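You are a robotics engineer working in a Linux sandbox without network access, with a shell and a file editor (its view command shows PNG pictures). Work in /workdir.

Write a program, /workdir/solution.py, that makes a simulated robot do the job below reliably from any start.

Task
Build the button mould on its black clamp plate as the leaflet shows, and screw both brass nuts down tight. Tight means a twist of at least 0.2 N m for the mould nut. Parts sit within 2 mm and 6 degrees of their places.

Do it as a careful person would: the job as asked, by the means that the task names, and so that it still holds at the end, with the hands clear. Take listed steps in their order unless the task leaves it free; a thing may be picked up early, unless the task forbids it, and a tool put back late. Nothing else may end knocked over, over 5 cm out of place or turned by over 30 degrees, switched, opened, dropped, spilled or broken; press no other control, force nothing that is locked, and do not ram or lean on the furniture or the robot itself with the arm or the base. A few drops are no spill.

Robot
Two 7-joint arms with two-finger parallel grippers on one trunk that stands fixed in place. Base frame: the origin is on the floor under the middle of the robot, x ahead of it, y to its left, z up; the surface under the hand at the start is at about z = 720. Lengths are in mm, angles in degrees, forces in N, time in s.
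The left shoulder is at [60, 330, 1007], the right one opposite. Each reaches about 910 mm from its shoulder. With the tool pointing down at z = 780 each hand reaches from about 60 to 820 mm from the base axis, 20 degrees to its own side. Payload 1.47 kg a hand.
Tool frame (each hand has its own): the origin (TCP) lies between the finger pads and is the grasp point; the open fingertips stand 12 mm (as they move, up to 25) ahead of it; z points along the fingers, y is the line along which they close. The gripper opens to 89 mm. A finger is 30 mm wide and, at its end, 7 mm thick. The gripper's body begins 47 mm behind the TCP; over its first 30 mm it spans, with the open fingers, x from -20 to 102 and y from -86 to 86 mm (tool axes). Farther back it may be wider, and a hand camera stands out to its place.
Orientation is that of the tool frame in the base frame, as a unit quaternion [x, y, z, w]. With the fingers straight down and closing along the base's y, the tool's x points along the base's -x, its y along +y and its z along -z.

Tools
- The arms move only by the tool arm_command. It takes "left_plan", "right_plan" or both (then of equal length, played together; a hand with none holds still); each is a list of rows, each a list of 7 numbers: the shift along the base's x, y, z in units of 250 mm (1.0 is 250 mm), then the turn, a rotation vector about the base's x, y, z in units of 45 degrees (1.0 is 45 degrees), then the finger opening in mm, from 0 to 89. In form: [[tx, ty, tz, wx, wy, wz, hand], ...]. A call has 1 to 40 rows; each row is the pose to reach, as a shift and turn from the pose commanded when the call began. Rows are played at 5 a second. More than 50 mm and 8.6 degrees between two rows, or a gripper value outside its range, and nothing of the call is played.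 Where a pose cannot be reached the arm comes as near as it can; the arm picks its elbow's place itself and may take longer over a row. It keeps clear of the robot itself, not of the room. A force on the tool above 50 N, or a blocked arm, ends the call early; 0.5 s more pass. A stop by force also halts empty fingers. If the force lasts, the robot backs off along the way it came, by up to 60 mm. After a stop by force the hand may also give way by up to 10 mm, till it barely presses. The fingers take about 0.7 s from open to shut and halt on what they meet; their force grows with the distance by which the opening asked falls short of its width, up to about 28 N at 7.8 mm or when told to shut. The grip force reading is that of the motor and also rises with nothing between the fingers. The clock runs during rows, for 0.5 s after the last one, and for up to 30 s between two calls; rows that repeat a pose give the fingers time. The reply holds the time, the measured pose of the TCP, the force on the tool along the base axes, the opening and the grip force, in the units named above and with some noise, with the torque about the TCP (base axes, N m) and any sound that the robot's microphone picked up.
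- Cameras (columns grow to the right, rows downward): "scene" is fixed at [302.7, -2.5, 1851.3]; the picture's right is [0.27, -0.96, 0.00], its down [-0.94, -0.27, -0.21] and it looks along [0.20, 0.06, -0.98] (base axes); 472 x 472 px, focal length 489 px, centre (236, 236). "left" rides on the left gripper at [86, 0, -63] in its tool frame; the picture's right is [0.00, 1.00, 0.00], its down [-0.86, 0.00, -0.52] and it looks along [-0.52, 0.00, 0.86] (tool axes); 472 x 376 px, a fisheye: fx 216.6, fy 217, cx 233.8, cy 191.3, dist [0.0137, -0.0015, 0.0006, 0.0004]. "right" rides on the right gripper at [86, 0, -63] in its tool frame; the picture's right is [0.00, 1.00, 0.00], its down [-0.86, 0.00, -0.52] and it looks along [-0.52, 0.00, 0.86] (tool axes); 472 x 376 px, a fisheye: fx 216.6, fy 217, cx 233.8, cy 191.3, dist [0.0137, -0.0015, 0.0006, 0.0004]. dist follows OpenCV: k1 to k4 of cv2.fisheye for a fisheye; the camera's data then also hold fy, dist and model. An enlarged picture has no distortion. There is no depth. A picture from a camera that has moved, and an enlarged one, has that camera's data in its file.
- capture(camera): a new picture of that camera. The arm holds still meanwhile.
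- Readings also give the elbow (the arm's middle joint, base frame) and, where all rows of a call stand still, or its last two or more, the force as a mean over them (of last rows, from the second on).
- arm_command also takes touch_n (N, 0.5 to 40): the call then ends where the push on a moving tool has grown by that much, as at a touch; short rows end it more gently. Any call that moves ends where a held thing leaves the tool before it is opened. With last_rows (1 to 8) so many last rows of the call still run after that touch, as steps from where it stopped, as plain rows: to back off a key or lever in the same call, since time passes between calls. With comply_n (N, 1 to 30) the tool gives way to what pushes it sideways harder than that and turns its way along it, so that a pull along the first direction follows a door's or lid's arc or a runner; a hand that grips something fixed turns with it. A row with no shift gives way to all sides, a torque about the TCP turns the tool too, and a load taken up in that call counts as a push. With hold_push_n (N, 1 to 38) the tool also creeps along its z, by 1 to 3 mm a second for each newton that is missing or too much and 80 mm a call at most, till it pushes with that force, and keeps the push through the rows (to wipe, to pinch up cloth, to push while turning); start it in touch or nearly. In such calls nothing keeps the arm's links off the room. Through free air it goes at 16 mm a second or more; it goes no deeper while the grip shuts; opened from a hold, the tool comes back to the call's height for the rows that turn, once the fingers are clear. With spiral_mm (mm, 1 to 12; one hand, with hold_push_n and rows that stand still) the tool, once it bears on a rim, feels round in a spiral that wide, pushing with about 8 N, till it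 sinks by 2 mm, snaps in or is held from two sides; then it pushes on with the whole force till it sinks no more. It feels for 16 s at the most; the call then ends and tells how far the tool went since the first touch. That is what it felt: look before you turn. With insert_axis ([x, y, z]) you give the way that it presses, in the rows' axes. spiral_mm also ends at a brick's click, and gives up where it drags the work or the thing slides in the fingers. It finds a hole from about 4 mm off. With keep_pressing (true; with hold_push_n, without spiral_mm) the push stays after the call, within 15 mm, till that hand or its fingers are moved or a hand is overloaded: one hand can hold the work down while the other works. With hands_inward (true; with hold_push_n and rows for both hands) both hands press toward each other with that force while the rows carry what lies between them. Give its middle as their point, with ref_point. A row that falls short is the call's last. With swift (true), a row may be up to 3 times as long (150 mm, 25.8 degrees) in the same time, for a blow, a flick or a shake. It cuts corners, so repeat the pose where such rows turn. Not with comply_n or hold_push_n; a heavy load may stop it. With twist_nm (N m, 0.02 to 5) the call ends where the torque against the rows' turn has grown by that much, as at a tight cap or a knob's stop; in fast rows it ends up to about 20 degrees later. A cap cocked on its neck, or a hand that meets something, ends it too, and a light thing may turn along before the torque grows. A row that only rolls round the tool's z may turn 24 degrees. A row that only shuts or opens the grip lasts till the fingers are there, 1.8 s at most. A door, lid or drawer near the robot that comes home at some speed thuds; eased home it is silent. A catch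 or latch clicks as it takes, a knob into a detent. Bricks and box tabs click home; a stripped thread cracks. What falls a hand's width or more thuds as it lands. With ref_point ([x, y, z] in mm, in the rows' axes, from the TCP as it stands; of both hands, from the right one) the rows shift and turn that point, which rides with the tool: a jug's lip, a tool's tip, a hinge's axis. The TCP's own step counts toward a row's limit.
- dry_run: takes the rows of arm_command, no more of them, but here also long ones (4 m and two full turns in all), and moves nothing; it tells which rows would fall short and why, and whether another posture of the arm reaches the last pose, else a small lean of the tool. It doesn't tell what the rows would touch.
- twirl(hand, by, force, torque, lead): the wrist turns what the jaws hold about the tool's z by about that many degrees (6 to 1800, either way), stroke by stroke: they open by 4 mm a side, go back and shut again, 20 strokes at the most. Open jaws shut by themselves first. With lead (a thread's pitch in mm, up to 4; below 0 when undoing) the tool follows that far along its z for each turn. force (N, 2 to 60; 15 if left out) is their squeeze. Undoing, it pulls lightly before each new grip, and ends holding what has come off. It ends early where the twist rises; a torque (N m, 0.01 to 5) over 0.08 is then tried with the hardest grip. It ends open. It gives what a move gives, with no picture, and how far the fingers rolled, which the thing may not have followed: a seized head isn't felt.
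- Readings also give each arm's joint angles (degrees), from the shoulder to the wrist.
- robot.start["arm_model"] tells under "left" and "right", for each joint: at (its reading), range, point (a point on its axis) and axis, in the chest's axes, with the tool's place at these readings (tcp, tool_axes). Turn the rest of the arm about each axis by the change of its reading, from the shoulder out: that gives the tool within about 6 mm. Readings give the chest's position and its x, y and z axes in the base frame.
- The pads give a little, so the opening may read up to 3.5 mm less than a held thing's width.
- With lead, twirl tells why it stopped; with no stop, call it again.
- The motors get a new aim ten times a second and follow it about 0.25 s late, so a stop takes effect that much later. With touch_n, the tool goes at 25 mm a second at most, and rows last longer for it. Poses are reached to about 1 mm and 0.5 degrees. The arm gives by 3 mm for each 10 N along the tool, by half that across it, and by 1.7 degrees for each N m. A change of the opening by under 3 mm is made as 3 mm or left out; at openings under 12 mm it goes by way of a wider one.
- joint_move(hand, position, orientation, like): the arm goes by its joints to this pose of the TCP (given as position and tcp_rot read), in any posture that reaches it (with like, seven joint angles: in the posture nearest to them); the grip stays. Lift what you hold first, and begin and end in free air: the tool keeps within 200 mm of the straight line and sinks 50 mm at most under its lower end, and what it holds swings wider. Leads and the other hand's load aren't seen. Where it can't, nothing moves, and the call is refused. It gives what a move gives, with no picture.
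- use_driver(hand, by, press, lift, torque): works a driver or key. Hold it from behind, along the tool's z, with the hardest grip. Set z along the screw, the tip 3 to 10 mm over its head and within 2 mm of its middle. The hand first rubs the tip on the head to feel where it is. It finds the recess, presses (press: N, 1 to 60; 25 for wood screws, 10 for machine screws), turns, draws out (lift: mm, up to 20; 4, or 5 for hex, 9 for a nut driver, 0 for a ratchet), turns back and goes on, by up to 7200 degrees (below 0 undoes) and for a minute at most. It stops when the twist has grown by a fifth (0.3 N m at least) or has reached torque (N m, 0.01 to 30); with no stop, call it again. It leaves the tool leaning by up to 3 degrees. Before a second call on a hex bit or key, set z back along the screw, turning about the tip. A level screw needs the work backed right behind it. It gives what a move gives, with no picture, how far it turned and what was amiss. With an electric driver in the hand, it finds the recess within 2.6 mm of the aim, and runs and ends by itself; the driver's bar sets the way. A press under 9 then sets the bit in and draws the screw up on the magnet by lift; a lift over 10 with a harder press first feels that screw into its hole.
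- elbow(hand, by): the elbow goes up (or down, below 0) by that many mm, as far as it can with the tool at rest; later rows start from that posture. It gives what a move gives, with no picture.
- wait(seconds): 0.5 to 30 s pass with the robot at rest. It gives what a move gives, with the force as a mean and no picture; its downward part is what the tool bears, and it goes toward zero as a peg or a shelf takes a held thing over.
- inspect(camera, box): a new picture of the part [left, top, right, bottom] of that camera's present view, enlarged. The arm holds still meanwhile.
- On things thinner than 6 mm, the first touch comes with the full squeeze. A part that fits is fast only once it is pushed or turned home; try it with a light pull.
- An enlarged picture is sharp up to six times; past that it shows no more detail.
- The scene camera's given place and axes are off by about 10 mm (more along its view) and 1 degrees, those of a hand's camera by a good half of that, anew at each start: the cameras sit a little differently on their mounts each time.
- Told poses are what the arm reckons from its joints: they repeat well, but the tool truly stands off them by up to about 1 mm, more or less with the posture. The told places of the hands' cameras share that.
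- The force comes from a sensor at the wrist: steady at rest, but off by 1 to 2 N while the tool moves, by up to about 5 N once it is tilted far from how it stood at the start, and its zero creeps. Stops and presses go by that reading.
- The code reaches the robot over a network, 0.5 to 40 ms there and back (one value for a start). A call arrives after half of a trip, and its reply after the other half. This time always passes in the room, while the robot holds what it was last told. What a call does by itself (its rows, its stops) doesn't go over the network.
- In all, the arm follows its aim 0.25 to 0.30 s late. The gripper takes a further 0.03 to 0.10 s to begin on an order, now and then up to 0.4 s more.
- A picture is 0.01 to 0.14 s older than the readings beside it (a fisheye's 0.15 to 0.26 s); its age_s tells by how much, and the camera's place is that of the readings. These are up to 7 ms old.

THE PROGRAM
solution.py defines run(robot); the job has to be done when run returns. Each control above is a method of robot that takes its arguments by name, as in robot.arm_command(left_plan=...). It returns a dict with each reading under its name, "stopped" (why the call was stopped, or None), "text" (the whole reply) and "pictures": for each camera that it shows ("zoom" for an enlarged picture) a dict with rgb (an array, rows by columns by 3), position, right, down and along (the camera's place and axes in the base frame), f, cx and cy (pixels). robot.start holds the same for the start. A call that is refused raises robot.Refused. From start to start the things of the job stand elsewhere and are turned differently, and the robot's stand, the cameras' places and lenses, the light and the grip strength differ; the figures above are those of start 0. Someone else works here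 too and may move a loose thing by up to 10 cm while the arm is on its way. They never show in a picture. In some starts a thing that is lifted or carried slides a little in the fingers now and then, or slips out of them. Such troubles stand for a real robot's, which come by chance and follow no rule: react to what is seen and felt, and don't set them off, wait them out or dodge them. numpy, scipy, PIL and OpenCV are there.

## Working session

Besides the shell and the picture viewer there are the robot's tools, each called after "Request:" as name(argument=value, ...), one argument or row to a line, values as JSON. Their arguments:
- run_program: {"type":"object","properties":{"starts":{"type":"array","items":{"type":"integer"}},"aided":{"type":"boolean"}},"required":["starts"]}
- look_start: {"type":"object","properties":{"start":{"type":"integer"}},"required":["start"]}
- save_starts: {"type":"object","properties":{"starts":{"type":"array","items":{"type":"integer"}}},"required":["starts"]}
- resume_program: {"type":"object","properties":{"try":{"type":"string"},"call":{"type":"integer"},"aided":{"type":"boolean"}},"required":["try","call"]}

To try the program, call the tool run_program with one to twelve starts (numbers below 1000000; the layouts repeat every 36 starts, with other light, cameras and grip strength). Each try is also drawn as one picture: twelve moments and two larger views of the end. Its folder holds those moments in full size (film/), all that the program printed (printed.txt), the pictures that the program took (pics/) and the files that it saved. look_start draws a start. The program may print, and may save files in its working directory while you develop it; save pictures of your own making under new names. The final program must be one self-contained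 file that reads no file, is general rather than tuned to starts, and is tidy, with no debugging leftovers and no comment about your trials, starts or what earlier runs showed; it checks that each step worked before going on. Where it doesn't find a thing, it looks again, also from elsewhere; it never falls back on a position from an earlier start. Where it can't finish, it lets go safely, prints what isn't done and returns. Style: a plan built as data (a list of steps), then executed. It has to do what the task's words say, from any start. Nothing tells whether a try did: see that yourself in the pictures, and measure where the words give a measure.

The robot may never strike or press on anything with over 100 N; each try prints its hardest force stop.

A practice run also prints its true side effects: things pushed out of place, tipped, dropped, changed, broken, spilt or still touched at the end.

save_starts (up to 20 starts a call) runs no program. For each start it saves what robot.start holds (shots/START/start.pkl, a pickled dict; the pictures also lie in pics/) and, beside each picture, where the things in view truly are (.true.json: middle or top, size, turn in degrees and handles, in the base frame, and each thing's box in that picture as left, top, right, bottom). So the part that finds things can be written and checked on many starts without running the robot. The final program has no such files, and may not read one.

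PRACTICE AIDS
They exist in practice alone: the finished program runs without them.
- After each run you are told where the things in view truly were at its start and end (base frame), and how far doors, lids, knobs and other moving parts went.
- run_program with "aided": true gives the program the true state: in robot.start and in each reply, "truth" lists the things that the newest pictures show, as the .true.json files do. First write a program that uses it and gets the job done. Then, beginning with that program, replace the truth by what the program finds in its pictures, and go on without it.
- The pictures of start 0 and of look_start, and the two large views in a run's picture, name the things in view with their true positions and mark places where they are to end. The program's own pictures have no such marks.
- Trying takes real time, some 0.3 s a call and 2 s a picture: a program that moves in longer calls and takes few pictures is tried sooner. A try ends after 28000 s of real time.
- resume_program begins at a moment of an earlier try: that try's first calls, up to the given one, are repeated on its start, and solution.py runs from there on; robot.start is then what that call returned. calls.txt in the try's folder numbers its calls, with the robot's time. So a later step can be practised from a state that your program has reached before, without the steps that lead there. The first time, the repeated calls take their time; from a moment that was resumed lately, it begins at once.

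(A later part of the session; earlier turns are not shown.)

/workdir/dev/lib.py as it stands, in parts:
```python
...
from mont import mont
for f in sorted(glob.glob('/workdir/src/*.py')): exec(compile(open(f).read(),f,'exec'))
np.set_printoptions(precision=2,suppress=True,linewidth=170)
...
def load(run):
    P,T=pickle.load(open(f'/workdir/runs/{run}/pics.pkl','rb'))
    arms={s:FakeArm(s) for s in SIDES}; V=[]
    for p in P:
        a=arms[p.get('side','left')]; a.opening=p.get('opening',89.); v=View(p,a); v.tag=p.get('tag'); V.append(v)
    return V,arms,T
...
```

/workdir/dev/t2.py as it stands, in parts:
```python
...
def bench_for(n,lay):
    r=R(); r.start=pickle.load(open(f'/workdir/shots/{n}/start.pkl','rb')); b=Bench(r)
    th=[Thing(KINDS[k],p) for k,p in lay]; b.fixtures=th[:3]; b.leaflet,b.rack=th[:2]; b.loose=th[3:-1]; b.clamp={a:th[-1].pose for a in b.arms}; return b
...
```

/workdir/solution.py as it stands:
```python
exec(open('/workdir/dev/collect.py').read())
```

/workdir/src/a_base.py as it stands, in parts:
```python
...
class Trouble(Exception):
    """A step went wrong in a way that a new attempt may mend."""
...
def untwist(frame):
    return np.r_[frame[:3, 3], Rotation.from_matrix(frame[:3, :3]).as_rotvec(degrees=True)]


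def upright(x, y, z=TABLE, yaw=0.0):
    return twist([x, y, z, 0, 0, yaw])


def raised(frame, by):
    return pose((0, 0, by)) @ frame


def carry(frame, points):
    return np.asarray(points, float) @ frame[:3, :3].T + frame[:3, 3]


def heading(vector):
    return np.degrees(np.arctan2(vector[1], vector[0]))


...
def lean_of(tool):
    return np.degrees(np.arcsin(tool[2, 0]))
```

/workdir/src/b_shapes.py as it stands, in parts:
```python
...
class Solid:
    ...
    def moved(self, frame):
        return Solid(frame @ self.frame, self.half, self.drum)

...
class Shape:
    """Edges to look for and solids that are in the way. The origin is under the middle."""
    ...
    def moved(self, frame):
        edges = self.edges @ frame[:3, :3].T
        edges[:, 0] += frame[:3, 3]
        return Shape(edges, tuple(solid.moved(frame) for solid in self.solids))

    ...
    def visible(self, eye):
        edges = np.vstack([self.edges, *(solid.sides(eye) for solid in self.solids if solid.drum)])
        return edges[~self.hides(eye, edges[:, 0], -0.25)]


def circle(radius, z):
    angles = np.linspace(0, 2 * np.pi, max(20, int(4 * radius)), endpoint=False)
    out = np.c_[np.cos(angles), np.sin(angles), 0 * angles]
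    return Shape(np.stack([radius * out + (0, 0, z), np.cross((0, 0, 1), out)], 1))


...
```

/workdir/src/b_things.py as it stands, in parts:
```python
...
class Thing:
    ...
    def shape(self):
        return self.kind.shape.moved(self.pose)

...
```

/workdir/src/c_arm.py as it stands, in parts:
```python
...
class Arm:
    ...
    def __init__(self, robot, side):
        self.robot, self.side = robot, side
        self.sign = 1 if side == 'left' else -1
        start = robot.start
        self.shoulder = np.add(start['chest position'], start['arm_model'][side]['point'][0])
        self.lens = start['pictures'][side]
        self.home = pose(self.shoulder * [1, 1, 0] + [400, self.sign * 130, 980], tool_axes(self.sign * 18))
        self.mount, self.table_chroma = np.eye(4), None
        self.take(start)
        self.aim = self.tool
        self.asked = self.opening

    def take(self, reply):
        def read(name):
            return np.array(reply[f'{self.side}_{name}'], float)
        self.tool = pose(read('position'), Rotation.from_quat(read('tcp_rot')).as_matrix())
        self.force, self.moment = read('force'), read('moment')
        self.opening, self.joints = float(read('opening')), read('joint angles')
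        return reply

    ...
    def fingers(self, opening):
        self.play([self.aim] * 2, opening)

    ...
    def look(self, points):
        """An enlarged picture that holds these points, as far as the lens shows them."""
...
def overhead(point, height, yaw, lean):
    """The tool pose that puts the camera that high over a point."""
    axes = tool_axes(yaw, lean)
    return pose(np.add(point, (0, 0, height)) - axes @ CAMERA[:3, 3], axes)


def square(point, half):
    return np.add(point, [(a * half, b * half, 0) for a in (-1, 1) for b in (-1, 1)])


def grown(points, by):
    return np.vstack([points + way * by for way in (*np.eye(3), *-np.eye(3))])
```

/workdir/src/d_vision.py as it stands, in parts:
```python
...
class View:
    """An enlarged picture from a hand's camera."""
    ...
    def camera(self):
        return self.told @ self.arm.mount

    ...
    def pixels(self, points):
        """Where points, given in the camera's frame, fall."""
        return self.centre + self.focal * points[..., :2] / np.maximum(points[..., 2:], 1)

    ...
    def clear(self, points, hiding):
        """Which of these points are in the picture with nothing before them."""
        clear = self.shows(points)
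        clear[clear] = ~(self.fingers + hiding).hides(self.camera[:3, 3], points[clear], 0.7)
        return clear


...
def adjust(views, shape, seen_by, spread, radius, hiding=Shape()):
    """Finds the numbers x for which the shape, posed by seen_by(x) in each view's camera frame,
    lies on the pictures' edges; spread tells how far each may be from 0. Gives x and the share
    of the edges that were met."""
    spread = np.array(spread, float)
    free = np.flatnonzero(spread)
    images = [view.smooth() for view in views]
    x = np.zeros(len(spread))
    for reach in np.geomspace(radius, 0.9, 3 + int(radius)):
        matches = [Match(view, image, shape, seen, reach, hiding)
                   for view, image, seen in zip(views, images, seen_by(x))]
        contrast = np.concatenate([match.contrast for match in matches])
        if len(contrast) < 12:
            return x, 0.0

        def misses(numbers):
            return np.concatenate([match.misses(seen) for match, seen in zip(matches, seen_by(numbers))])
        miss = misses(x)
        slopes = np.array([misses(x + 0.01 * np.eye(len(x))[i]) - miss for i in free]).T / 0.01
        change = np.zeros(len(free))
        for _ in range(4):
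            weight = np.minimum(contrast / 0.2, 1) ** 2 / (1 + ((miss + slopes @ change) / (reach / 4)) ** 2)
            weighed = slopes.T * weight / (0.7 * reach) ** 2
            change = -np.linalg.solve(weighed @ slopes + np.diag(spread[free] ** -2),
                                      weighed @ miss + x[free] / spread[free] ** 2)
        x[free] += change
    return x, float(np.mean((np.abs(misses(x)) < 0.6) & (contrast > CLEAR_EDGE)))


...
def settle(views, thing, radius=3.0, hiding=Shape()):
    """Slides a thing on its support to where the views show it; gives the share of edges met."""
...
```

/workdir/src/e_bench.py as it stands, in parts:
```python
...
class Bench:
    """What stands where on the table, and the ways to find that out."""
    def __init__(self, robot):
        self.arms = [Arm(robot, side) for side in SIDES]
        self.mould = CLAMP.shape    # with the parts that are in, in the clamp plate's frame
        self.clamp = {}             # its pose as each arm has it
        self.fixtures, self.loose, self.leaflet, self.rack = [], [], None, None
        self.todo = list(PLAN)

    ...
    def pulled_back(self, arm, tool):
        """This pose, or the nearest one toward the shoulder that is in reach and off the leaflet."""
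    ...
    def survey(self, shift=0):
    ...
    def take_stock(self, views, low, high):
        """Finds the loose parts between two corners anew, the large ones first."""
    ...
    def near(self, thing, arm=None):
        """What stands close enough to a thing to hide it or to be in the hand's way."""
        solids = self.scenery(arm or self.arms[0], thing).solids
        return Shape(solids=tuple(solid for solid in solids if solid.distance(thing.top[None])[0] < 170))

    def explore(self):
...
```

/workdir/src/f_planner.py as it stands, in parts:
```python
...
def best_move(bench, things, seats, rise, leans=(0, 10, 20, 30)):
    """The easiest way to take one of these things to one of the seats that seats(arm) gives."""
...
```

View /workdir/runs/003_start0/leaf0.png

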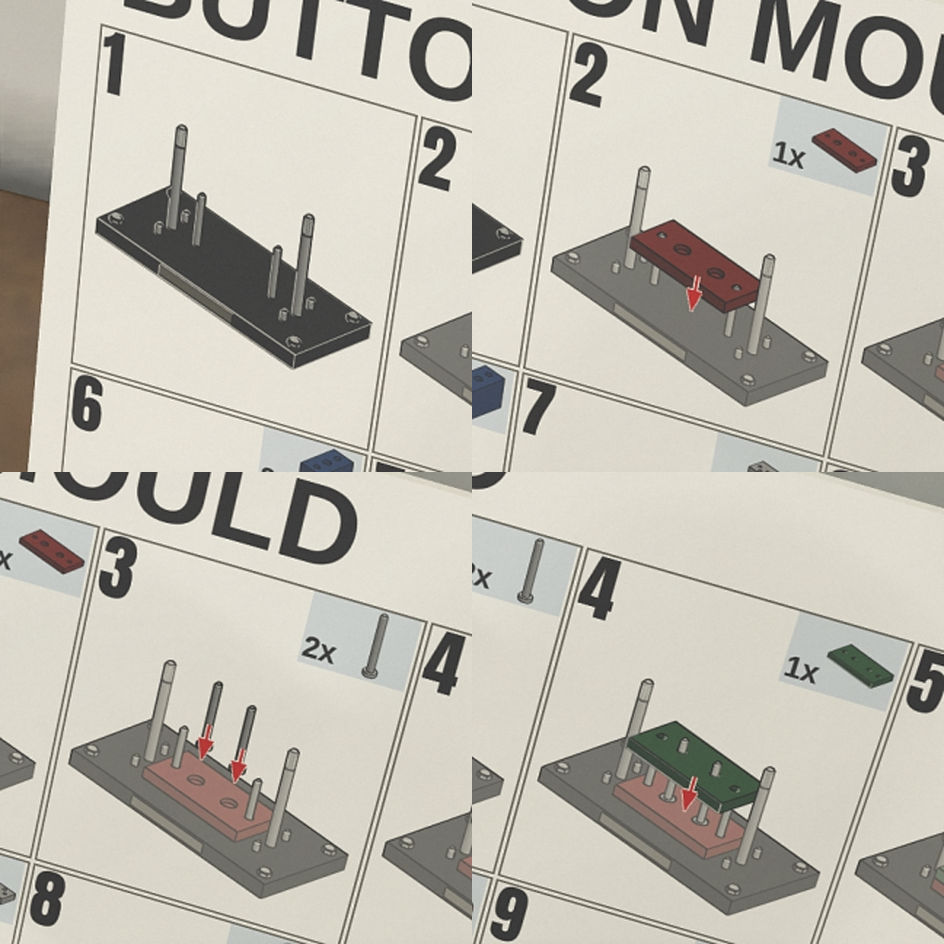

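View /workdir/runs/003_start0/leaf4.png

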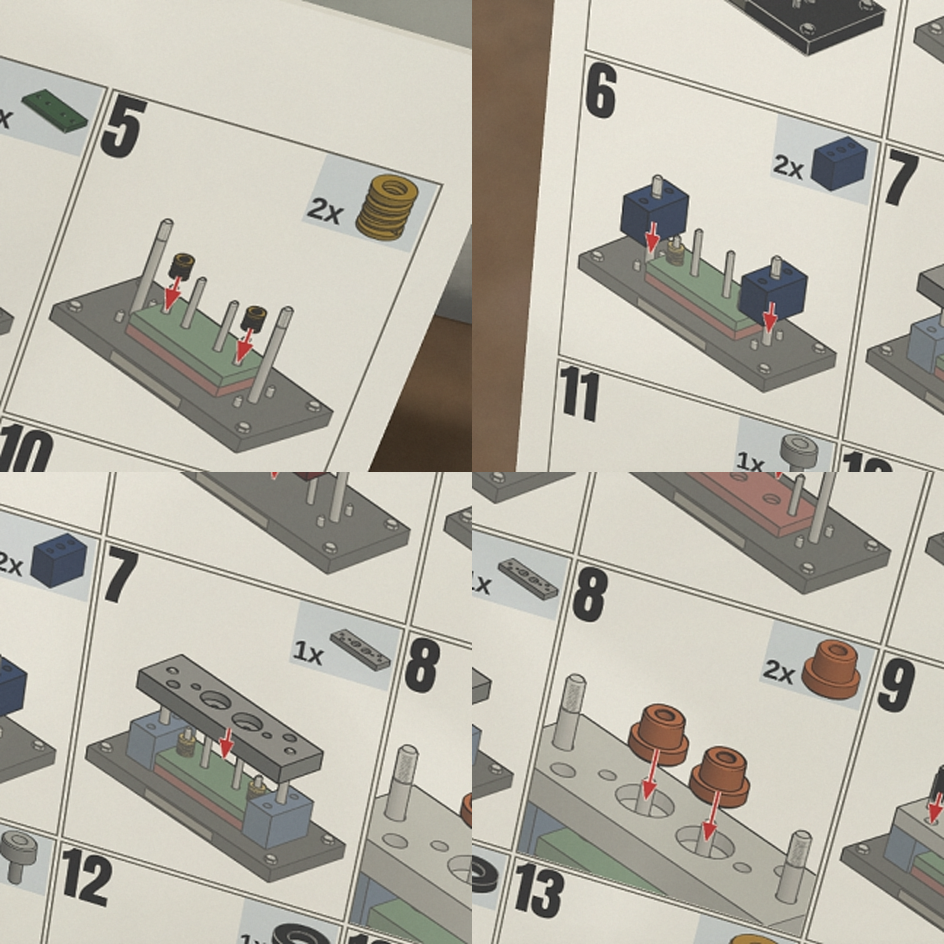

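View /workdir/runs/003_start0/leaf8.png

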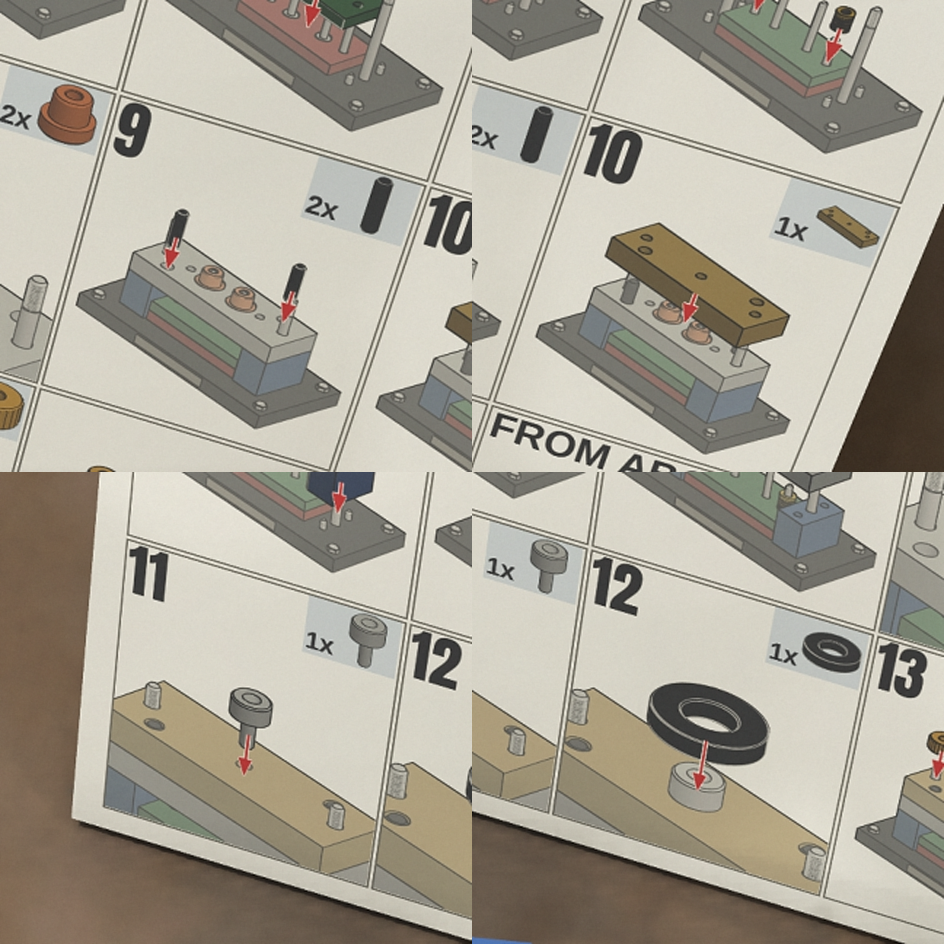

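View /workdir/runs/003_start0/leaf12.png

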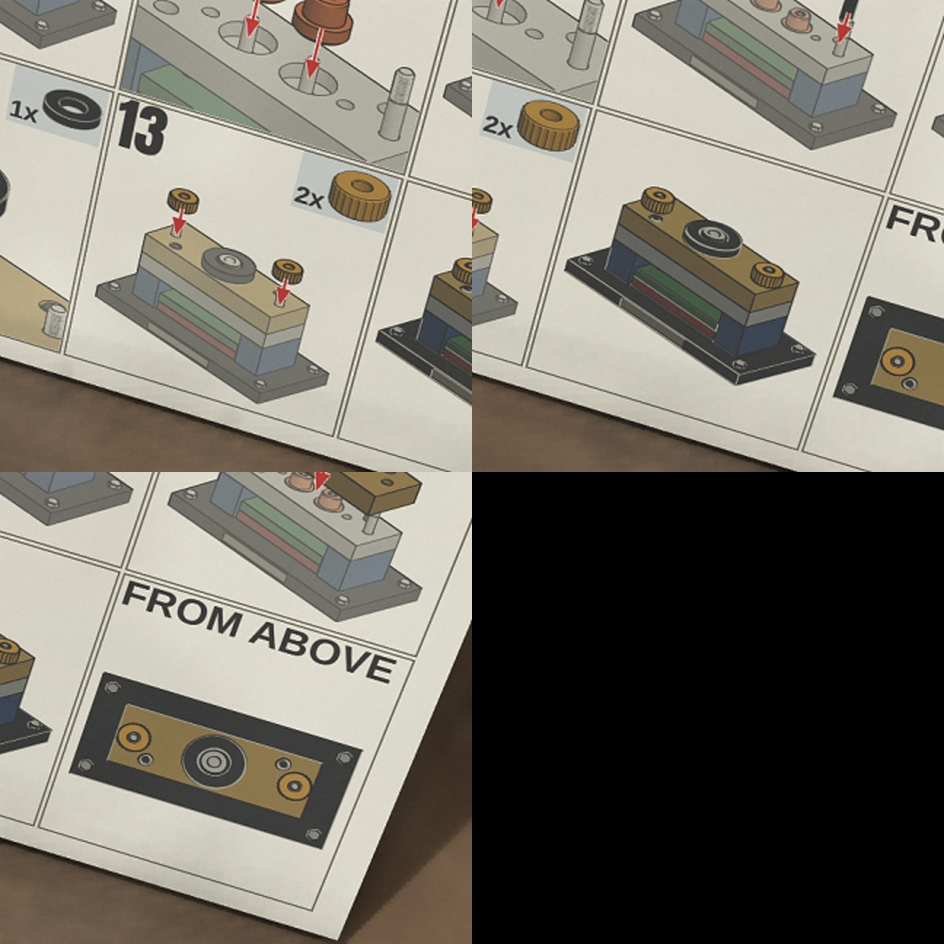

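```bash
cd /workdir; cat > src/g_skills.py <<'EOF'


# ------------------------------------------------------------------------------------ skills

CARRY_Z = TABLE + 122       # a carried part's foot clears the studs


class Grip:
    """A part in the fingers."""

    def __init__(self, arm, thing):
        self.arm, self.thing, self.kind = arm, thing, thing.kind
        self.held = inv(arm.tool) @ thing.pose

    @property
    def pose(self):
        return self.arm.tool @ self.held

    def tool_for(self, place):
        return place @ inv(self.held)

    def measure(self, spread, radius):
        """Looks how the part sits in the fingers; gives how far that is from before."""
        view = self.arm.look(grown(carry(self.pose, self.kind.shape.edges[:, 0]), 6))
        found, share = fit([view], self.kind.shape, view.tool @ self.held, spread, radius)
        change = untwist(inv(view.tool @ self.held) @ found)
        log('  in hand', change, round(share, 2), 'tool diff', untwist(inv(view.tool) @ self.arm.tool)); show(view, 'hand', (self.kind.shape, found))  #DEV
        if share < 0.3:
            raise Trouble(f'the {self.kind.name} is not in the fingers as it should be')
        self.held = inv(view.tool) @ found
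        return change


def look_down(bench, arm, thing, tool):
    """A view from straight above a thing, with the hand turned as in that pose."""
    yaw = heading(tool[:, 0])
    above = overhead(thing.top + carry(upright(0, 0, 0, yaw), (thing.kind.size / 3, 0, 0)), 0, yaw, lean_of(tool))
    above[2, 3] = max(TRAVEL_Z, thing.top[2] + 75)
    bench.fly(arm, bench.pulled_back(arm, above), opening=89, rest=3)
    return arm.look(grown(thing.shape.edges[:, 0], 20))


def fetch(bench, move):
    arm, thing, kind = move.arm, move.thing, move.thing.kind
    bench.use(arm)
    thing.pose, near = move.start, bench.near(thing, arm)
    view = look_down(bench, arm, thing, thing.pose @ move.hold)
    share = settle([view], thing, 4, near)
    log('  overhead', untwist(inv(move.start) @ thing.pose), round(share, 2)); show(view, 'over', (kind.shape, thing.pose))  #DEV
    if share < 0.45:
        raise Trouble(f'the {kind.name} is not where it was')
    first = thing.pose
    hover = raised(first @ move.hold, kind.height - kind.tips + 10)
    arm.move(raised(hover, 30), hover, opening=kind.width + PLAY, rest=3)
    view = arm.look(grown(thing.shape.edges[:, 0], 8))
    share = settle([view], thing, 2, near)
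    log('  hover', untwist(inv(first) @ thing.pose), round(share, 2)); show(view, 'hover', (kind.shape, thing.pose))  #DEV
    if share < 0.4 or gap(first, thing.pose) > 3:
        raise Trouble(f'the {kind.name} has moved')
    tool = thing.pose @ move.hold
    ray = thing.top - view.camera[:3, 3]
    ray /= ray[2]
    thing.pose = pose(ray * ((first - thing.pose)[:2, 3] @ ray[:2]) / (ray @ ray)) @ thing.pose
    if arm.go(tool, step=3, touch_n=4):
        arm.move(raised(arm.tool, 1))
        if arm.tool[2, 3] > tool[2, 3] + 3:
            raise Trouble(f'something is in the way of the fingers at the {kind.name}')
    log('  at grip', untwist(inv(tool) @ arm.tool), arm.force)  #DEV
    arm.fingers(0)
    log('  shut', arm.opening, untwist(inv(tool) @ arm.tool), arm.force, arm.moment)  #DEV
    if not -4.5 < arm.opening - kind.width < 2:
        raise Trouble(f'the fingers missed the {kind.name}')
    grip = Grip(arm, thing)
    grip.measure([1, 2, 0, 0, 0, 2 * bool(kind.symmetry)], 2)
    bench.loose.remove(thing)
    arm.move(raised(arm.aim, 15), step=5, rest=0)
    arm.move(raised(arm.aim, 30))
    log('  lifted', arm.opening, arm.force, arm.moment)  #DEV
    return grip


def bring(bench, grip, place):
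    """Carries a part over everything and down to a pose."""
    tool = grip.tool_for(place)
    bench.fly(grip.arm, tool, height=CARRY_Z + tool[2, 3] - place[2, 3], rest=3)


def locate_mould(bench, arm, point, hiding):
    """The clamp plate's pose as the hand's camera shows it from here."""
    clamp = bench.clamp[arm]
    view = arm.look(np.vstack([square(point, 45), square(np.append(point[:2], TABLE), 60)]))
    found, share = fit([view], bench.mould, clamp, [1, 1, 1, .3, .3, .3], 2.5, hiding)
    log('  mould', untwist(inv(clamp) @ found), round(share, 2), 'at point', carry(found @ inv(clamp), point) - point); show(view, 'mould', (bench.mould, found), hiding=hiding)  #DEV
    if share < 0.3:
        raise Trouble('the mould does not look as it should')
    return found


def lower(arm, tool, above, entry):
    """Goes from that far above a pose down to it, most gently at the entry; gives what is left."""
    bias = np.zeros(3)
    for _ in range(4):
        arm.move(pose(bias) @ raised(tool, entry + 2), rest=2)
        miss = (tool - arm.tool)[:3, 3] * (1, 1, 0)
        log('    align', miss, arm.force)  #DEV
        if norm(miss) < 0.35:
            break
        bias += 0.7 * miss
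    tool = pose(bias) @ tool
    for height, step in ((max(entry - 4, -1.5), 0.8), (min(entry - 4, 4), 2.5), (-1.5, 1.0)):
        if height < arm.aim[2, 3] - tool[2, 3]:
            stopped = arm.go(raised(tool, height), step=step, touch_n=4, rest=0)
            log('    down', round(height, 1), (arm.tool - tool)[:3, 3], arm.force, arm.moment, stopped)  #DEV
            if stopped:
                break
    return arm.tool[2, 3] - tool[2, 3]


def let_go(arm, kind):
    arm.fingers(kind.width + PLAY)
    arm.move(raised(arm.aim, kind.height - kind.tips + 8), step=6, rest=0)


def insert(bench, grip, step, seat):
    arm, kind = grip.arm, grip.kind
    rise = step.entry - step.seat[2]
    bring(bench, grip, raised(bench.clamp[arm] @ seat, rise + 8))
    grip.measure([1, .3, .5 if kind.symmetry else .1, .3, 1, .5 * bool(kind.symmetry)], 2)
    clamp = locate_mould(bench, arm, carry(bench.clamp[arm] @ seat, (0, 0, rise)), kind.shape.moved(grip.pose))
    tool = grip.tool_for(clamp @ seat)
    for aside in ((0, 0), (.9, 0), (-.9, 0), (0, .9), (0, -.9), (1.8, 0), (-1.8, 0)):
        left = lower(arm, pose(carry(pose(axes=seat[:3, :3]), (*aside, 0)) @ clamp[:3, :3].T) @ tool, rise + 8, rise)
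        log('  left', aside, round(left, 2))  #DEV
        if left < 2.5 or left < rise - 4:
            return
    raise Trouble(f'the {kind.name} does not go in')


def check(bench, arm, step, seat):
    thing = Thing(step.kind, bench.clamp[arm] @ seat)
    arm.move(raised(arm.aim, 25), opening=89 if 0 else None, rest=3)
    view = arm.look(grown(thing.shape.edges[:, 0], 25))
    mould = bench.mould + step.kind.shape.moved(seat)
    clamp, share = fit([view], mould, bench.clamp[arm], [1, 1, 1, .3, .3, .3], 2.5)
    found, share2 = fit([view], step.kind.shape, clamp @ seat, [1, 1, 1, 1, 1, bool(step.kind.symmetry)], 2.5, bench.mould.moved(clamp))
    log('  check', untwist(inv(clamp @ seat) @ found), round(share, 2), round(share2, 2)); show(view, 'check', (mould, clamp))  #DEV
    bench.mould = mould


def choose(bench, step):
    things = [thing for thing in bench.loose if thing.kind is step.kind]
    if not things:
        raise Trouble(f'no {step.kind.name} was found')
    return best_move(bench, things, lambda arm: [bench.clamp[arm] @ pose(step.seat)],
                     step.entry - step.seat[2] + 10, (0,) if step.kind is NUT else (0, 10, 20, 30))


def carry_out(bench, step):
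    move = choose(bench, step)
    arm = move.arm
    log('STEP', step.kind.name, step.seat, arm.side, round(move.cost, 1), untwist(move.start)[[0, 1, 5]], 'lean', round(lean_of(move.hold)), 'hold', move.hold[:3, 3], 'yaw at seat', round(heading(move.seat[:, 0])))  #DEV
    seat = inv(bench.clamp[arm]) @ move.seat
    grip = fetch(bench, move)
    insert(bench, grip, step, seat)
    if step.kind is NUT:
        for _ in range(3):
            reply = arm.take(arm.robot.twirl(hand=arm.side, by=1800, force=15, torque=0.35, lead=1.25))
            log('  twirl', reply['text'])  #DEV
            arm.aim = arm.tool
            if reply['stopped']:
                break
    let_go(arm, step.kind)
    check(bench, arm, step, seat)


def look_again(bench):
    for arm in bench.arms:
        arm.fingers(89)
    bench.take_stock(bench.survey(), *WHOLE_TABLE)


def build(bench):
    while bench.todo:
        checkpoint(bench)  #DEV
        for attempt in range(3):
            try:
                carry_out(bench, bench.todo[0])
                break
            except Trouble as trouble:
                log('TROUBLE', trouble)  #DEV
                if 'where it was' not in str(trouble) and 'has moved' not in str(trouble):
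                    raise
                look_again(bench)
        bench.todo.pop(0)


def run(robot):
    bench = Bench(robot)
    if not restore(bench):  #DEV
        bench.explore()
    build(bench)
    bench.use(None)
EOF
cat > dev/hooks.py <<'EOF'


# ---- dev hooks
import json, os, pickle, time, traceback
np.set_printoptions(precision=2, suppress=True, linewidth=200)
CFG = json.loads('''@CFG@''')
LOGF = open('log.txt', 'w'); ST = dict(calls=0, clock=0.0, pics=0, truth=None, t0=time.time()); VIEWS = []
os.makedirs('ov', exist_ok=True)
def log(*a): print(f"[{ST['calls']} {ST['clock']:.0f}]", *a, file=LOGF, flush=True)
def show(view, tag, *items, hiding=Shape()):
    im = view.rgb.copy(); sc = 1.5
    im = cv2.resize(im, None, fx=sc, fy=sc, interpolation=cv2.INTER_CUBIC)
    for sh, T in items:
        e = sh.visible(carry(inv(T), view.camera[:3, 3])); X = carry(T, e[:, 0]); X = X[view.clear(X, hiding)]
        for u in (view.pixels(carry(inv(view.camera), X)) + .5) * sc - .5:
            cv2.circle(im, (int(round(u[0] * 8)), int(round(u[1] * 8))), 5, (0, 255, 255), -1, cv2.LINE_AA, 3)
    cv2.imwrite(f"ov/{view.call:04d}_{tag}.jpg", im[..., ::-1], [cv2.IMWRITE_JPEG_QUALITY, 88])
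_vi = View.__init__
def _view_init(self, picture, arm):
    _vi(self, picture, arm); self.call = ST['calls']
    VIEWS.append(dict({k: v for k, v in picture.items() if k != 'rgb'}, call=self.call, side=arm.side, opening=arm.opening, mount=arm.mount))
View.__init__ = _view_init
class Spy:
    def __init__(s, r): s.r = r; s.start = r.start
    def __getattr__(s, n):
        def call(**k):
            ST['calls'] += 1
            reply = getattr(s.r, n)(**k)
            ST['clock'] = reply.get('clock', ST['clock'])
            if reply.get('truth'): ST['truth'] = reply['truth']
            txt = reply['text']
            if reply.get('stopped') and 'touch' not in str(reply['stopped']): log('    !stopped', n, reply['stopped'])
            for key in reply:
                if 'sound' in key or 'heard' in key: log('    !sound', reply[key])
            print(ST['calls'], n, txt, file=RAW, flush=True)
            return reply
        return call
RAW = open('raw.txt', 'w')
KINDS = {k.name: k for k in [CLAMP, RACK, STAND, LEAFLET] + [s.kind for s in PLAN]}
def checkpoint(b):
    pickle.dump(dict(arms=[(a.mount, a.table_chroma, a.aim, a.asked, b.clamp[a], a.tool, a.opening, a.joints) for a in b.arms],
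                     fixtures=[(t.kind.name, t.pose) for t in b.fixtures], loose=[(t.kind.name, t.pose) for t in b.loose],
                     done=len(PLAN) - len(b.todo), calls=ST['calls']), open(f"state_{len(PLAN) - len(b.todo):02d}.pkl", 'wb'))
    log('checkpoint', len(PLAN) - len(b.todo), 'real', round(time.time() - ST['t0']), 'cpu', round(time.process_time()))
    if len(PLAN) - len(b.todo) >= CFG.get('stop', 99): raise SystemError('dev stop')
def restore(b):
    if not CFG.get('state'): return False
    s = pickle.load(open(CFG['state'], 'rb'))
    for a, v in zip(b.arms, s['arms']): a.mount, a.table_chroma, a.aim, a.asked, b.clamp[a] = v[:5]
    b.fixtures = [Thing(KINDS[k], p) for k, p in s['fixtures']]; b.leaflet, b.rack = b.fixtures[:2]
    b.loose = [Thing(KINDS[k], p) for k, p in s['loose']]; b.todo = PLAN[s['done']:]; ST['calls'] = s['calls']
    for st in PLAN[:s['done']]: b.mould = b.mould + st.kind.shape.moved(pose(st.seat))
    return True
_cal = Bench.calibrate
def _calibrate(self, arm, clamp):
    _cal(self, arm, clamp); log('calibrated', arm.side, untwist(arm.mount), untwist(self.clamp[arm]))
Bench.calibrate = _calibrate
_ts = Bench.take_stock
def _take_stock(self, *a):
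    _ts(self, *a); log('stock', len(self.loose), 'of', len(self.todo), [(t.kind.name, *np.round(untwist(t.pose)[[0, 1, 5]]).astype(int).tolist()) for t in self.fixtures + self.loose])
Bench.take_stock = _take_stock
_run = run
def run(robot):
    if CFG.get('state'):
        s0 = pickle.load(open(os.path.dirname(CFG['state']) + '/start.pkl', 'rb'))
        for k in ('pictures', 'arm_model', 'chest position'): robot.start[k] = s0[k]
    pickle.dump(dict(robot.start), open('start.pkl', 'wb'))
    try: _run(Spy(robot))
    except Exception as e:
        log(traceback.format_exc()); print('EXC', repr(e))
        try: robot.inspect(camera='scene', box=[120, 100, 380, 360])
        except Exception: pass
    log('end real', round(time.time() - ST['t0']), 'cpu', round(time.process_time()))
    pickle.dump(VIEWS, open('views.pkl', 'wb'))
EOF
cat > dev/build.py <<'EOF'
"""build.py final | dev [json cfg]"""
import glob, sys, json, pickle
src = ''.join(open(f).read() for f in sorted(glob.glob('/workdir/src/*.py')))
if sys.argv[1] == 'final':
    out = ''.join(l for l in src.replace("    if not restore(bench):  #DEV\n    ", "").splitlines(True) if not l.rstrip().endswith('#DEV'))
else:
    cfg = json.loads(sys.argv[2]) if len(sys.argv) > 2 else {}
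    out = src + open('/workdir/dev/hooks.py').read().replace('@CFG@', json.dumps(cfg))
    if cfg.get('state'): print('resume at call', pickle.load(open(cfg['state'], 'rb'))['calls'])
compile(out, 'solution.py', 'exec')
open('/workdir/solution.py', 'w').write(out); print(len(out.splitlines()), 'lines')
EOF
python dev/build.py dev '{"stop":4}'; cat runs/008_start1/calls.txt | head -8
```

```text
1182 lines
1 4.8 s arm_command
2 6.7 s arm_command
3 11.5 s arm_command
4 13.5 s arm_command
5 15.4 s arm_command
6 15.4 s inspect
7 15.4 s inspect
8 15.5 s inspect
```

Request:
run_program(
  starts=[1],
  aided=true,
)

```text
start 1: the program ran to its end; ended at 248 s after 178 calls; force stops 0; side effects: none; picture: runs/009_start1/film.png
truly, at the start (base frame, mm): ejector plate middle [381.0, 263.0, 725.0], turned -82.0 degrees; retainer plate middle [348.0, 448.0, 725.0], turned 170.0 degrees; core plate middle [620.0, 387.0, 729.0], turned -80.0 degrees; cavity plate middle [386.0, 59.0, 731.0], turned -82.0 degrees; riser block middle [745.0, 389.0, 738.0], turned -80.0 degrees; return spring middle [466.0, 308.0, 728.0], turned -140.0 degrees; core insert middle [677.0, 57.0, 730.0], turned 115.0 degrees; guide pillar middle [683.0, 136.0, 738.0], turned 146.0 degrees; riser block middle [505.0, 376.0, 738.0], turned -84.0 degrees; return spring middle [789.0, -9.0, 728.0], turned 25.0 degrees; core insert middle [438.0, -99.0, 730.0], turned 71.0 degrees; guide pillar middle [535.0, 283.0, 738.0], turned 75.0 degrees; sprue bush middle [565.0, -248.0, 737.0], turned -108.0 degrees; locating ring middle [700.0, -139.0, 725.0], turned -50.0 degrees; mould nut middle [623.0, -77.0, 727.0], turned 88.0 degrees; mould nut middle [459.0, -255.0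, 727.0], turned -4.0 degrees
truly, at the end (base frame, mm): ejector plate middle [610.0, 100.0, 739.0], turned -90.0 degrees; retainer plate middle [610.0, 100.0, 749.0], turned 90.0 degrees; core plate middle [620.0, 387.0, 729.0], turned -80.0 degrees; cavity plate middle [386.0, 59.0, 731.0], turned -82.0 degrees; riser block middle [745.0, 389.0, 738.0], turned -80.0 degrees; ejector pin middle [611.0, 117.0, 770.0], turned -120.0 degrees; return spring middle [466.0, 308.0, 728.0], turned -140.0 degrees; core insert middle [677.0, 57.0, 730.0], turned 115.0 degrees; guide pillar middle [683.0, 136.0, 738.0], turned 146.0 degrees; riser block middle [505.0, 376.0, 738.0], turned -84.0 degrees; ejector pin middle [610.0, 83.0, 770.0], turned -135.0 degrees; return spring middle [789.0, -9.0, 728.0], turned 25.0 degrees; core insert middle [438.0, -99.0, 730.0], turned 71.0 degrees; guide pillar middle [535.0, 283.0, 738.0], turned 75.0 degrees; sprue bush middle [565.0, -248.0, 737.0], turned -108.0 degrees; locating ring middle [700.0, -139.0, 725.0], turned -50.0 degrees
EXC SystemError('dev stop')
```

```bash
cd /workdir/runs/009_start1; cat log.txt; tail -5 raw.txt | cut -c1-900; ls ov
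```

```text
[58 55] calibrated right [ 0.15 -7.62  0.07  0.09 -0.13  0.45] [611.41 101.62 720.     0.     0.    90.08]
[74 82] calibrated left [ 0.48 -0.13  1.94 -0.27 -0.27 -0.21] [611.83  99.96 720.     0.     0.    89.98]
[74 82] stock 18 of 18 [('leaflet', 824, 97, -89), ('pin rack', 737, 110, 90), ('wooden block', 737, -38, 89), ('riser block', 507, 377, 96), ('retainer plate', 350, 449, 170), ('locating ring', 702, -138, 0), ('riser block', 747, 389, 100), ('cavity plate', 388, 59, 98), ('ejector plate', 383, 264, 98), ('core plate', 623, 387, 100), ('guide pillar', 685, 136, 0), ('guide pillar', 537, 283, 0), ('return spring', 468, 309, 0), ('mould nut', 625, -76, 0), ('mould nut', 461, -255, 0), ('return spring', 791, -8, 0), ('ejector pin', 738, 133, 90), ('sprue bush', 568, -247, 0), ('ejector pin', 737, 182, 90), ('core insert', 679, 58, 0), ('core insert', 440, -98, 0)]
[74 82] checkpoint 0 real 96 cpu 36
[74 82] STEP ejector plate (0, 0, 14) right 6.0 [383.2  263.76  98.26] lean 10 hold [-9.92  0.   27.35] yaw at seat 90
[77 119]   overhead [1.93 0.4  0.   0.   0.   0.19] 0.86
[79 121]   hover [-0.14  0.41  0.    0.    0.   -0.09] 1.0
[80 123]   at grip [-0.61  0.24  0.35  0.17  0.18 -0.26] [-0.2  0.  -0.1]
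[81 124]   shut 49.9 [-0.48  0.25  0.17  0.15  0.18 -0.01] [-0.2 -0.1 -0.1] [ 0.03 -0.04  0.  ]
[82 124]   in hand [-1.34 -0.27  0.   -0.   -0.    0.09] 0.97 tool diff [-1.64 -0.25  0.25  0.05 -0.12 -0.02]
[84 126]   lifted 49.9 [-0.1  0.  -1.5] [-0.01 -0.01 -0.01]
[86 130]   in hand [-0.5   0.07 -1.22 -0.04  0.34 -0.04] 0.99 tool diff [-0.92 -0.34 -0.   -0.06 -0.06  0.05]
[87 130]   mould [-0.18  0.06  0.32 -0.25 -0.02  0.04] 0.86 at point [-0.32 -0.2   0.32]
[88 131]     align [-0.04 -0.11 -0.  ] [-0.2  0.2 -1.5]
[89 133]     !stopped arm_command stopped in row 8 (right hand): the force on the tool changed by as much as was asked; the commanded pose now lies on the row's line, as far along as the tool got
[89 133]     down 42 [ 0.04 -0.59 43.27] [-0.9 -0.7 -0.5] [-0.1  -0.01 -0.02] stopped in row 8 (right hand): the force on the tool changed by as much as was asked; the commanded pose now lies on the row's line, as far along as the tool got
[89 133]   left (0, 0) 43.27
[90 134]     align [ 0.26 -0.71 -0.  ] [-0.2  0.1 -1.4]
[91 136]     align [-1.04 -0.31 -0.  ] [-0.2  0.  -1.3]
[92 137]     align [ 0.56 -0.01 -0.  ] [-0.2  0.2 -1.3]
[93 138]     align [ 0.56 -0.01 -0.  ] [-0.3  0.2 -1.4]
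[94 140]     !stopped arm_command stopped in row 8 (right hand): the force on the tool changed by as much as was asked; the commanded pose now lies on the row's line, as far along as the tool got
[94 140]     down 42 [ 0.52  0.54 44.77] [-0.2  0.2  0.2] [-0.08 -0.04 -0.01] stopped in row 8 (right hand): the force on the tool changed by as much as was asked; the commanded pose now lies on the row's line, as far along as the tool got
[94 140]   left (0.9, 0) 44.77
[95 142]     align [ 0.66 -0.11 -0.  ] [-0.2  0.2 -1.2]
[96 143]     align [ 0.56 -0.11 -0.  ] [-0.1  0.  -1.4]
[97 144]     align [-0.24  0.39 -0.  ] [-0.1  0.1 -1.3]
[98 145]     align [-0.24  0.39 -0.  ] [-0.2  0.1 -1.2]
[99 147]     down 42 [-0.68 -0.28 43.27] [-0.9 -0.7  1.1] [-0.15  0.01 -0.03] None
[100 148]     !stopped arm_command stopped in row 2 (right hand): the force on the tool changed by as much as was asked; the commanded pose now lies on the row's line, as far along as the tool got
[100 148]     down 4 [-0.98 -0.28 41.77] [-0.1  0.1 -1.2] [-0.04 -0.02 -0.01] stopped in row 2 (right hand): the force on the tool changed by as much as was asked; the commanded pose now lies on the row's line, as far along as the tool got
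[100 148]   left (-0.9, 0) 41.77
[104 152]   check [-0.63 -0.24 -1.61 -0.17  1.08  0.12] 0.96 0.99
[104 152] checkpoint 1 real 133 cpu 37
[104 152] STEP ejector pin (17, 0, 20) left 2.2 [737.25 182.22 -14.95] lean 0 hold [ 0.    0.   66.63] yaw at seat -45
[107 159]   overhead [-0.52 -0.25  0.    0.    0.    0.  ] 1.0
[109 161]   hover [-0.53 -0.09  0.    0.    0.    0.  ] 1.0
[110 164]   at grip [-0.14  0.41  0.43  0.24  0.08 -0.25] [ 0.2 -0.1  0.3]
[111 165]   shut 6.1 [-0.12  0.51  0.53  0.24  0.08 -0.25] [0.  0.1 0.1] [-0.01  0.    0.  ]
[112 165]   in hand [-0.73 -0.26  0.    0.    0.    0.  ] 0.73 tool diff [-0.55  0.44  0.05  0.05 -0.08  0.01]
[114 167]   lifted 6.1 [ 0.1 -0.3  0.1] [ 0.05  0.01 -0.01]
[116 170]   in hand [ 0.25  0.05  0.    0.12 -0.25 -0.  ] 1.0 tool diff [-0.66  0.5  -0.25  0.01  0.    0.03]
[117 170]   mould [ 0.05 -0.24  0.17 -0.3  -0.06 -0.01] 0.98 at point [0.11 0.02 0.18]
[118 172]     align [ 0.21  0.21 -0.  ] [-0.3  0.1  0.3]
[119 174]     down 0 [-0.21 -0.01  0.48] [0.  0.1 0.5] [-0.01  0.    0.  ] None
[120 175]     down -1.5 [-0.21 -0.21  0.18] [-0.4  0.6  2.7] [-0.03  0.07  0.  ] None
[120 175]   left (0, 0) 0.18
[124 179]   check [0.18 0.17 0.19 0.13 0.08 0.  ] 0.95 1.0
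[124 179] checkpoint 2 real 151 cpu 38
[124 179] STEP ejector pin (-17, 0, 20) left 2.6 [737.59 132.96 -14.95] lean 10 hold [-4.28  0.   68.86] yaw at seat -60
[126 181]   overhead [-0.94  0.82  0.    0.    0.    0.  ] 1.0
[128 183]   hover [-0.4   0.04  0.    0.    0.    0.  ] 0.91
[129 186]   at grip [ 0.32  0.91 -0.39  0.2   0.16 -0.29] [0.  0.  0.4]
[130 187]   shut 6.1 [ 0.34  0.91 -0.49  0.2   0.16 -0.29] [0.  0.  0.3] [-0.01  0.   -0.01]
[131 187]   in hand [-0.94 -0.62 -0.    0.   -0.   -0.  ] 0.74 tool diff [-0.62  0.29 -0.32 -0.03 -0.1  -0.03]
[133 189]   lifted 6.1 [-0.1 -0.2  0.1] [ 0.02 -0.02  0.  ]
[135 193]   in hand [ 0.26  0.01  0.    0.12 -0.34 -0.  ] 0.98 tool diff [-0.39  0.38 -0.09 -0.01 -0.08  0.03]
[136 193]   mould [-0.09  0.04 -0.07 -0.26  0.05  0.03] 0.95 at point [-0.14 -0.07 -0.05]
[137 194]     align [ 0.32  0.71 -0.  ] [0.1 0.  0.1]
[138 195]     align [-0.28 -0.29 -0.  ] [-0.3  0.2  0.2]
[139 196]     align [-0.28 -0.29 -0.  ] [-0.2  0.4  0.3]
[140 197]     align [ 0.42  0.51 -0.  ] [0.1 0.2 0.2]
[141 199]     !stopped arm_command stopped in row 5 (left hand): the force on the tool changed by as much as was asked; the commanded pose now lies on the row's line, as far along as the tool got
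[141 199]     down 0 [-0.33 -1.36  3.92] [-0.2  0.3  0.5] [-0.04 -0.03 -0.01] stopped in row 5 (left hand): the force on the tool changed by as much as was asked; the commanded pose now lies on the row's line, as far along as the tool got
[141 199]   left (0, 0) 3.92
[142 200]     align [ 0.27 -0.77 -0.  ] [-0.2  0.2  0.4]
[143 201]     align [-0.73 -0.37 -0.  ] [0.  0.5 0.5]
[144 202]     align [ 0.77  0.13 -0.  ] [-0.1  0.3  0.1]
[145 204]     align [-0.13  0.63 -0.  ] [-0.1  0.5  0.1]
[146 206]     !stopped arm_command stopped in row 7 (left hand): the force on the tool changed by as much as was asked; the commanded pose now lies on the row's line, as far along as the tool got
[146 206]     down 0 [0.62 0.33 3.92] [ 0.3 -0.1  0.1] [ 0.02  0.01 -0.01] stopped in row 7 (left hand): the force on the tool changed by as much as was asked; the commanded pose now lies on the row's line, as far along as the tool got
[146 206]   left (0.9, 0) 3.92
[147 207]     align [ 0.27  0.29 -0.  ] [0.  0.3 0.1]
[148 208]     align [ 0.27  0.19 -0.  ] [ 0.  -0.1  0.3]
[149 210]     down 0 [-0.45 -0.99 -0.08] [-0.1  0.3  0.3] [-0.05 -0.04 -0.01] None
[150 211]     down -1.5 [-0.25 -0.99 -0.18] [0.1 0.1 2.1] [-0.01  0.   -0.01] None
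[150 211]   left (-0.9, 0) -0.18
[154 215]   check [ 0.06 -0.08  0.29 -0.06 -0.1   0.  ] 0.93 1.0
[154 215] checkpoint 3 real 178 cpu 38
[154 215] STEP retainer plate (0, 0, 24) left 2.9 [349.77 449.09  -9.58] lean 0 hold [ 0.    0.   25.09] yaw at seat -90
[156 219]   overhead [-0.46  0.11  0.    0.    0.    0.  ] 1.0
[158 221]   hover [ 0.1  -0.35  0.    0.    0.    0.06] 1.0
[159 223]   at grip [-0.32  0.38 -0.01 -0.24 -0.1   0.24] [0.  0.  0.4]
[160 225]   shut 49.9 [-0.42  0.39 -0.01 -0.13 -0.22  0.24] [-0.3 -0.1  0.5] [ 0.01 -0.07 -0.01]
[161 225]   in hand [-0.99 -0.4   0.    0.   -0.   -0.19] 1.0 tool diff [-0.87  0.22 -0.12  0.02 -0.1  -0.03]
[163 227]   lifted 49.9 [ 0.3  0.2 -1. ] [-0.02  0.04 -0.01]
[165 231]   in hand [-0.09 -0.01 -0.12  0.07 -0.02 -0.03] 1.0 tool diff [-0.1   0.37 -0.   -0.03 -0.08  0.11]
[166 231]   mould [-0.2   0.06  0.45 -0.22  0.13 -0.1 ] 0.98 at point [-0.37 -0.03  0.45]
[167 232]     align [ 0.53  0.44 -0.  ] [-0.1 -0.3 -0.6]
[168 233]     align [ 0.43  0.34 -0.  ] [ 0.1 -0.3 -0.7]
[169 234]     align [ 0.13 -0.76 -0.  ] [ 0.  -0.2 -0.9]
[170 236]     align [-0.37  0.74 -0.  ] [ 0.   0.  -0.9]
[171 238]     down 51.5 [-0.64  0.02 50.98] [ 0.1 -0.3 -0.8] [ 0.05  0.   -0.01] None
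[172 242]     down 4 [-0.84 -0.28  3.58] [ 0.3  0.2 -0.5] [-0.03  0.03 -0.01] None
[173 244]     down -1.5 [-0.64 -0.08  0.08] [-0.5  0.3  2.5] [0.1  0.08 0.03] None
[173 244]   left (0, 0) 0.08
[177 248]   check [ 0.2   0.16  0.29 -0.15 -0.01  0.07] 0.98 0.99
[177 248] checkpoint 4 real 207 cpu 39
[177 248] Traceback (most recent call last):
  File "solution.py", line 1176, in run
    try: _run(Spy(robot))
         ~~~~^^^^^^^^^^^^
  File "solution.py", line 1107, in run
    build(bench)
    ~~~~~^^^^^^^
  File "solution.py", line 1090, in build
    checkpoint(bench)  #DEV
    ~~~~~~~~~~^^^^^^^
  File "solution.py", line 1153, in checkpoint
    if len(PLAN) - len(b.todo) >= CFG.get('stop', 99): raise SystemError('dev stop')
                                                       ^^^^^^^^^^^^^^^^^^^^^^^^^^^^^
SystemError: dev stop

[177 248] end real 207 cpu 39
right_elbow: [69.1, -311.0, 1303.9]
left joints allow a turn about the tool's z of: [140.0, -270.0]
chest position: [-0.0, 0.1, 1006.9]
chest axes: [[1.0, 0.0, 0.0], [0.0, 1.0, 0.0], [0.0, 0.0, 1.0]]
177 inspect 2.35 times; it has an f, cx and cy of its own
0077_over.jpg
0079_hover.jpg
0082_hand.jpg
0086_hand.jpg
0087_mould.jpg
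0104_check.jpg
0107_over.jpg
0109_hover.jpg
0112_hand.jpg
0116_hand.jpg
0117_mould.jpg
0124_check.jpg
0126_over.jpg
0128_hover.jpg
0131_hand.jpg
0135_hand.jpg
0136_mould.jpg
0154_check.jpg
0156_over.jpg
0158_hover.jpg
0161_hand.jpg
0165_hand.jpg
0166_mould.jpg
0177_check.jpg
```

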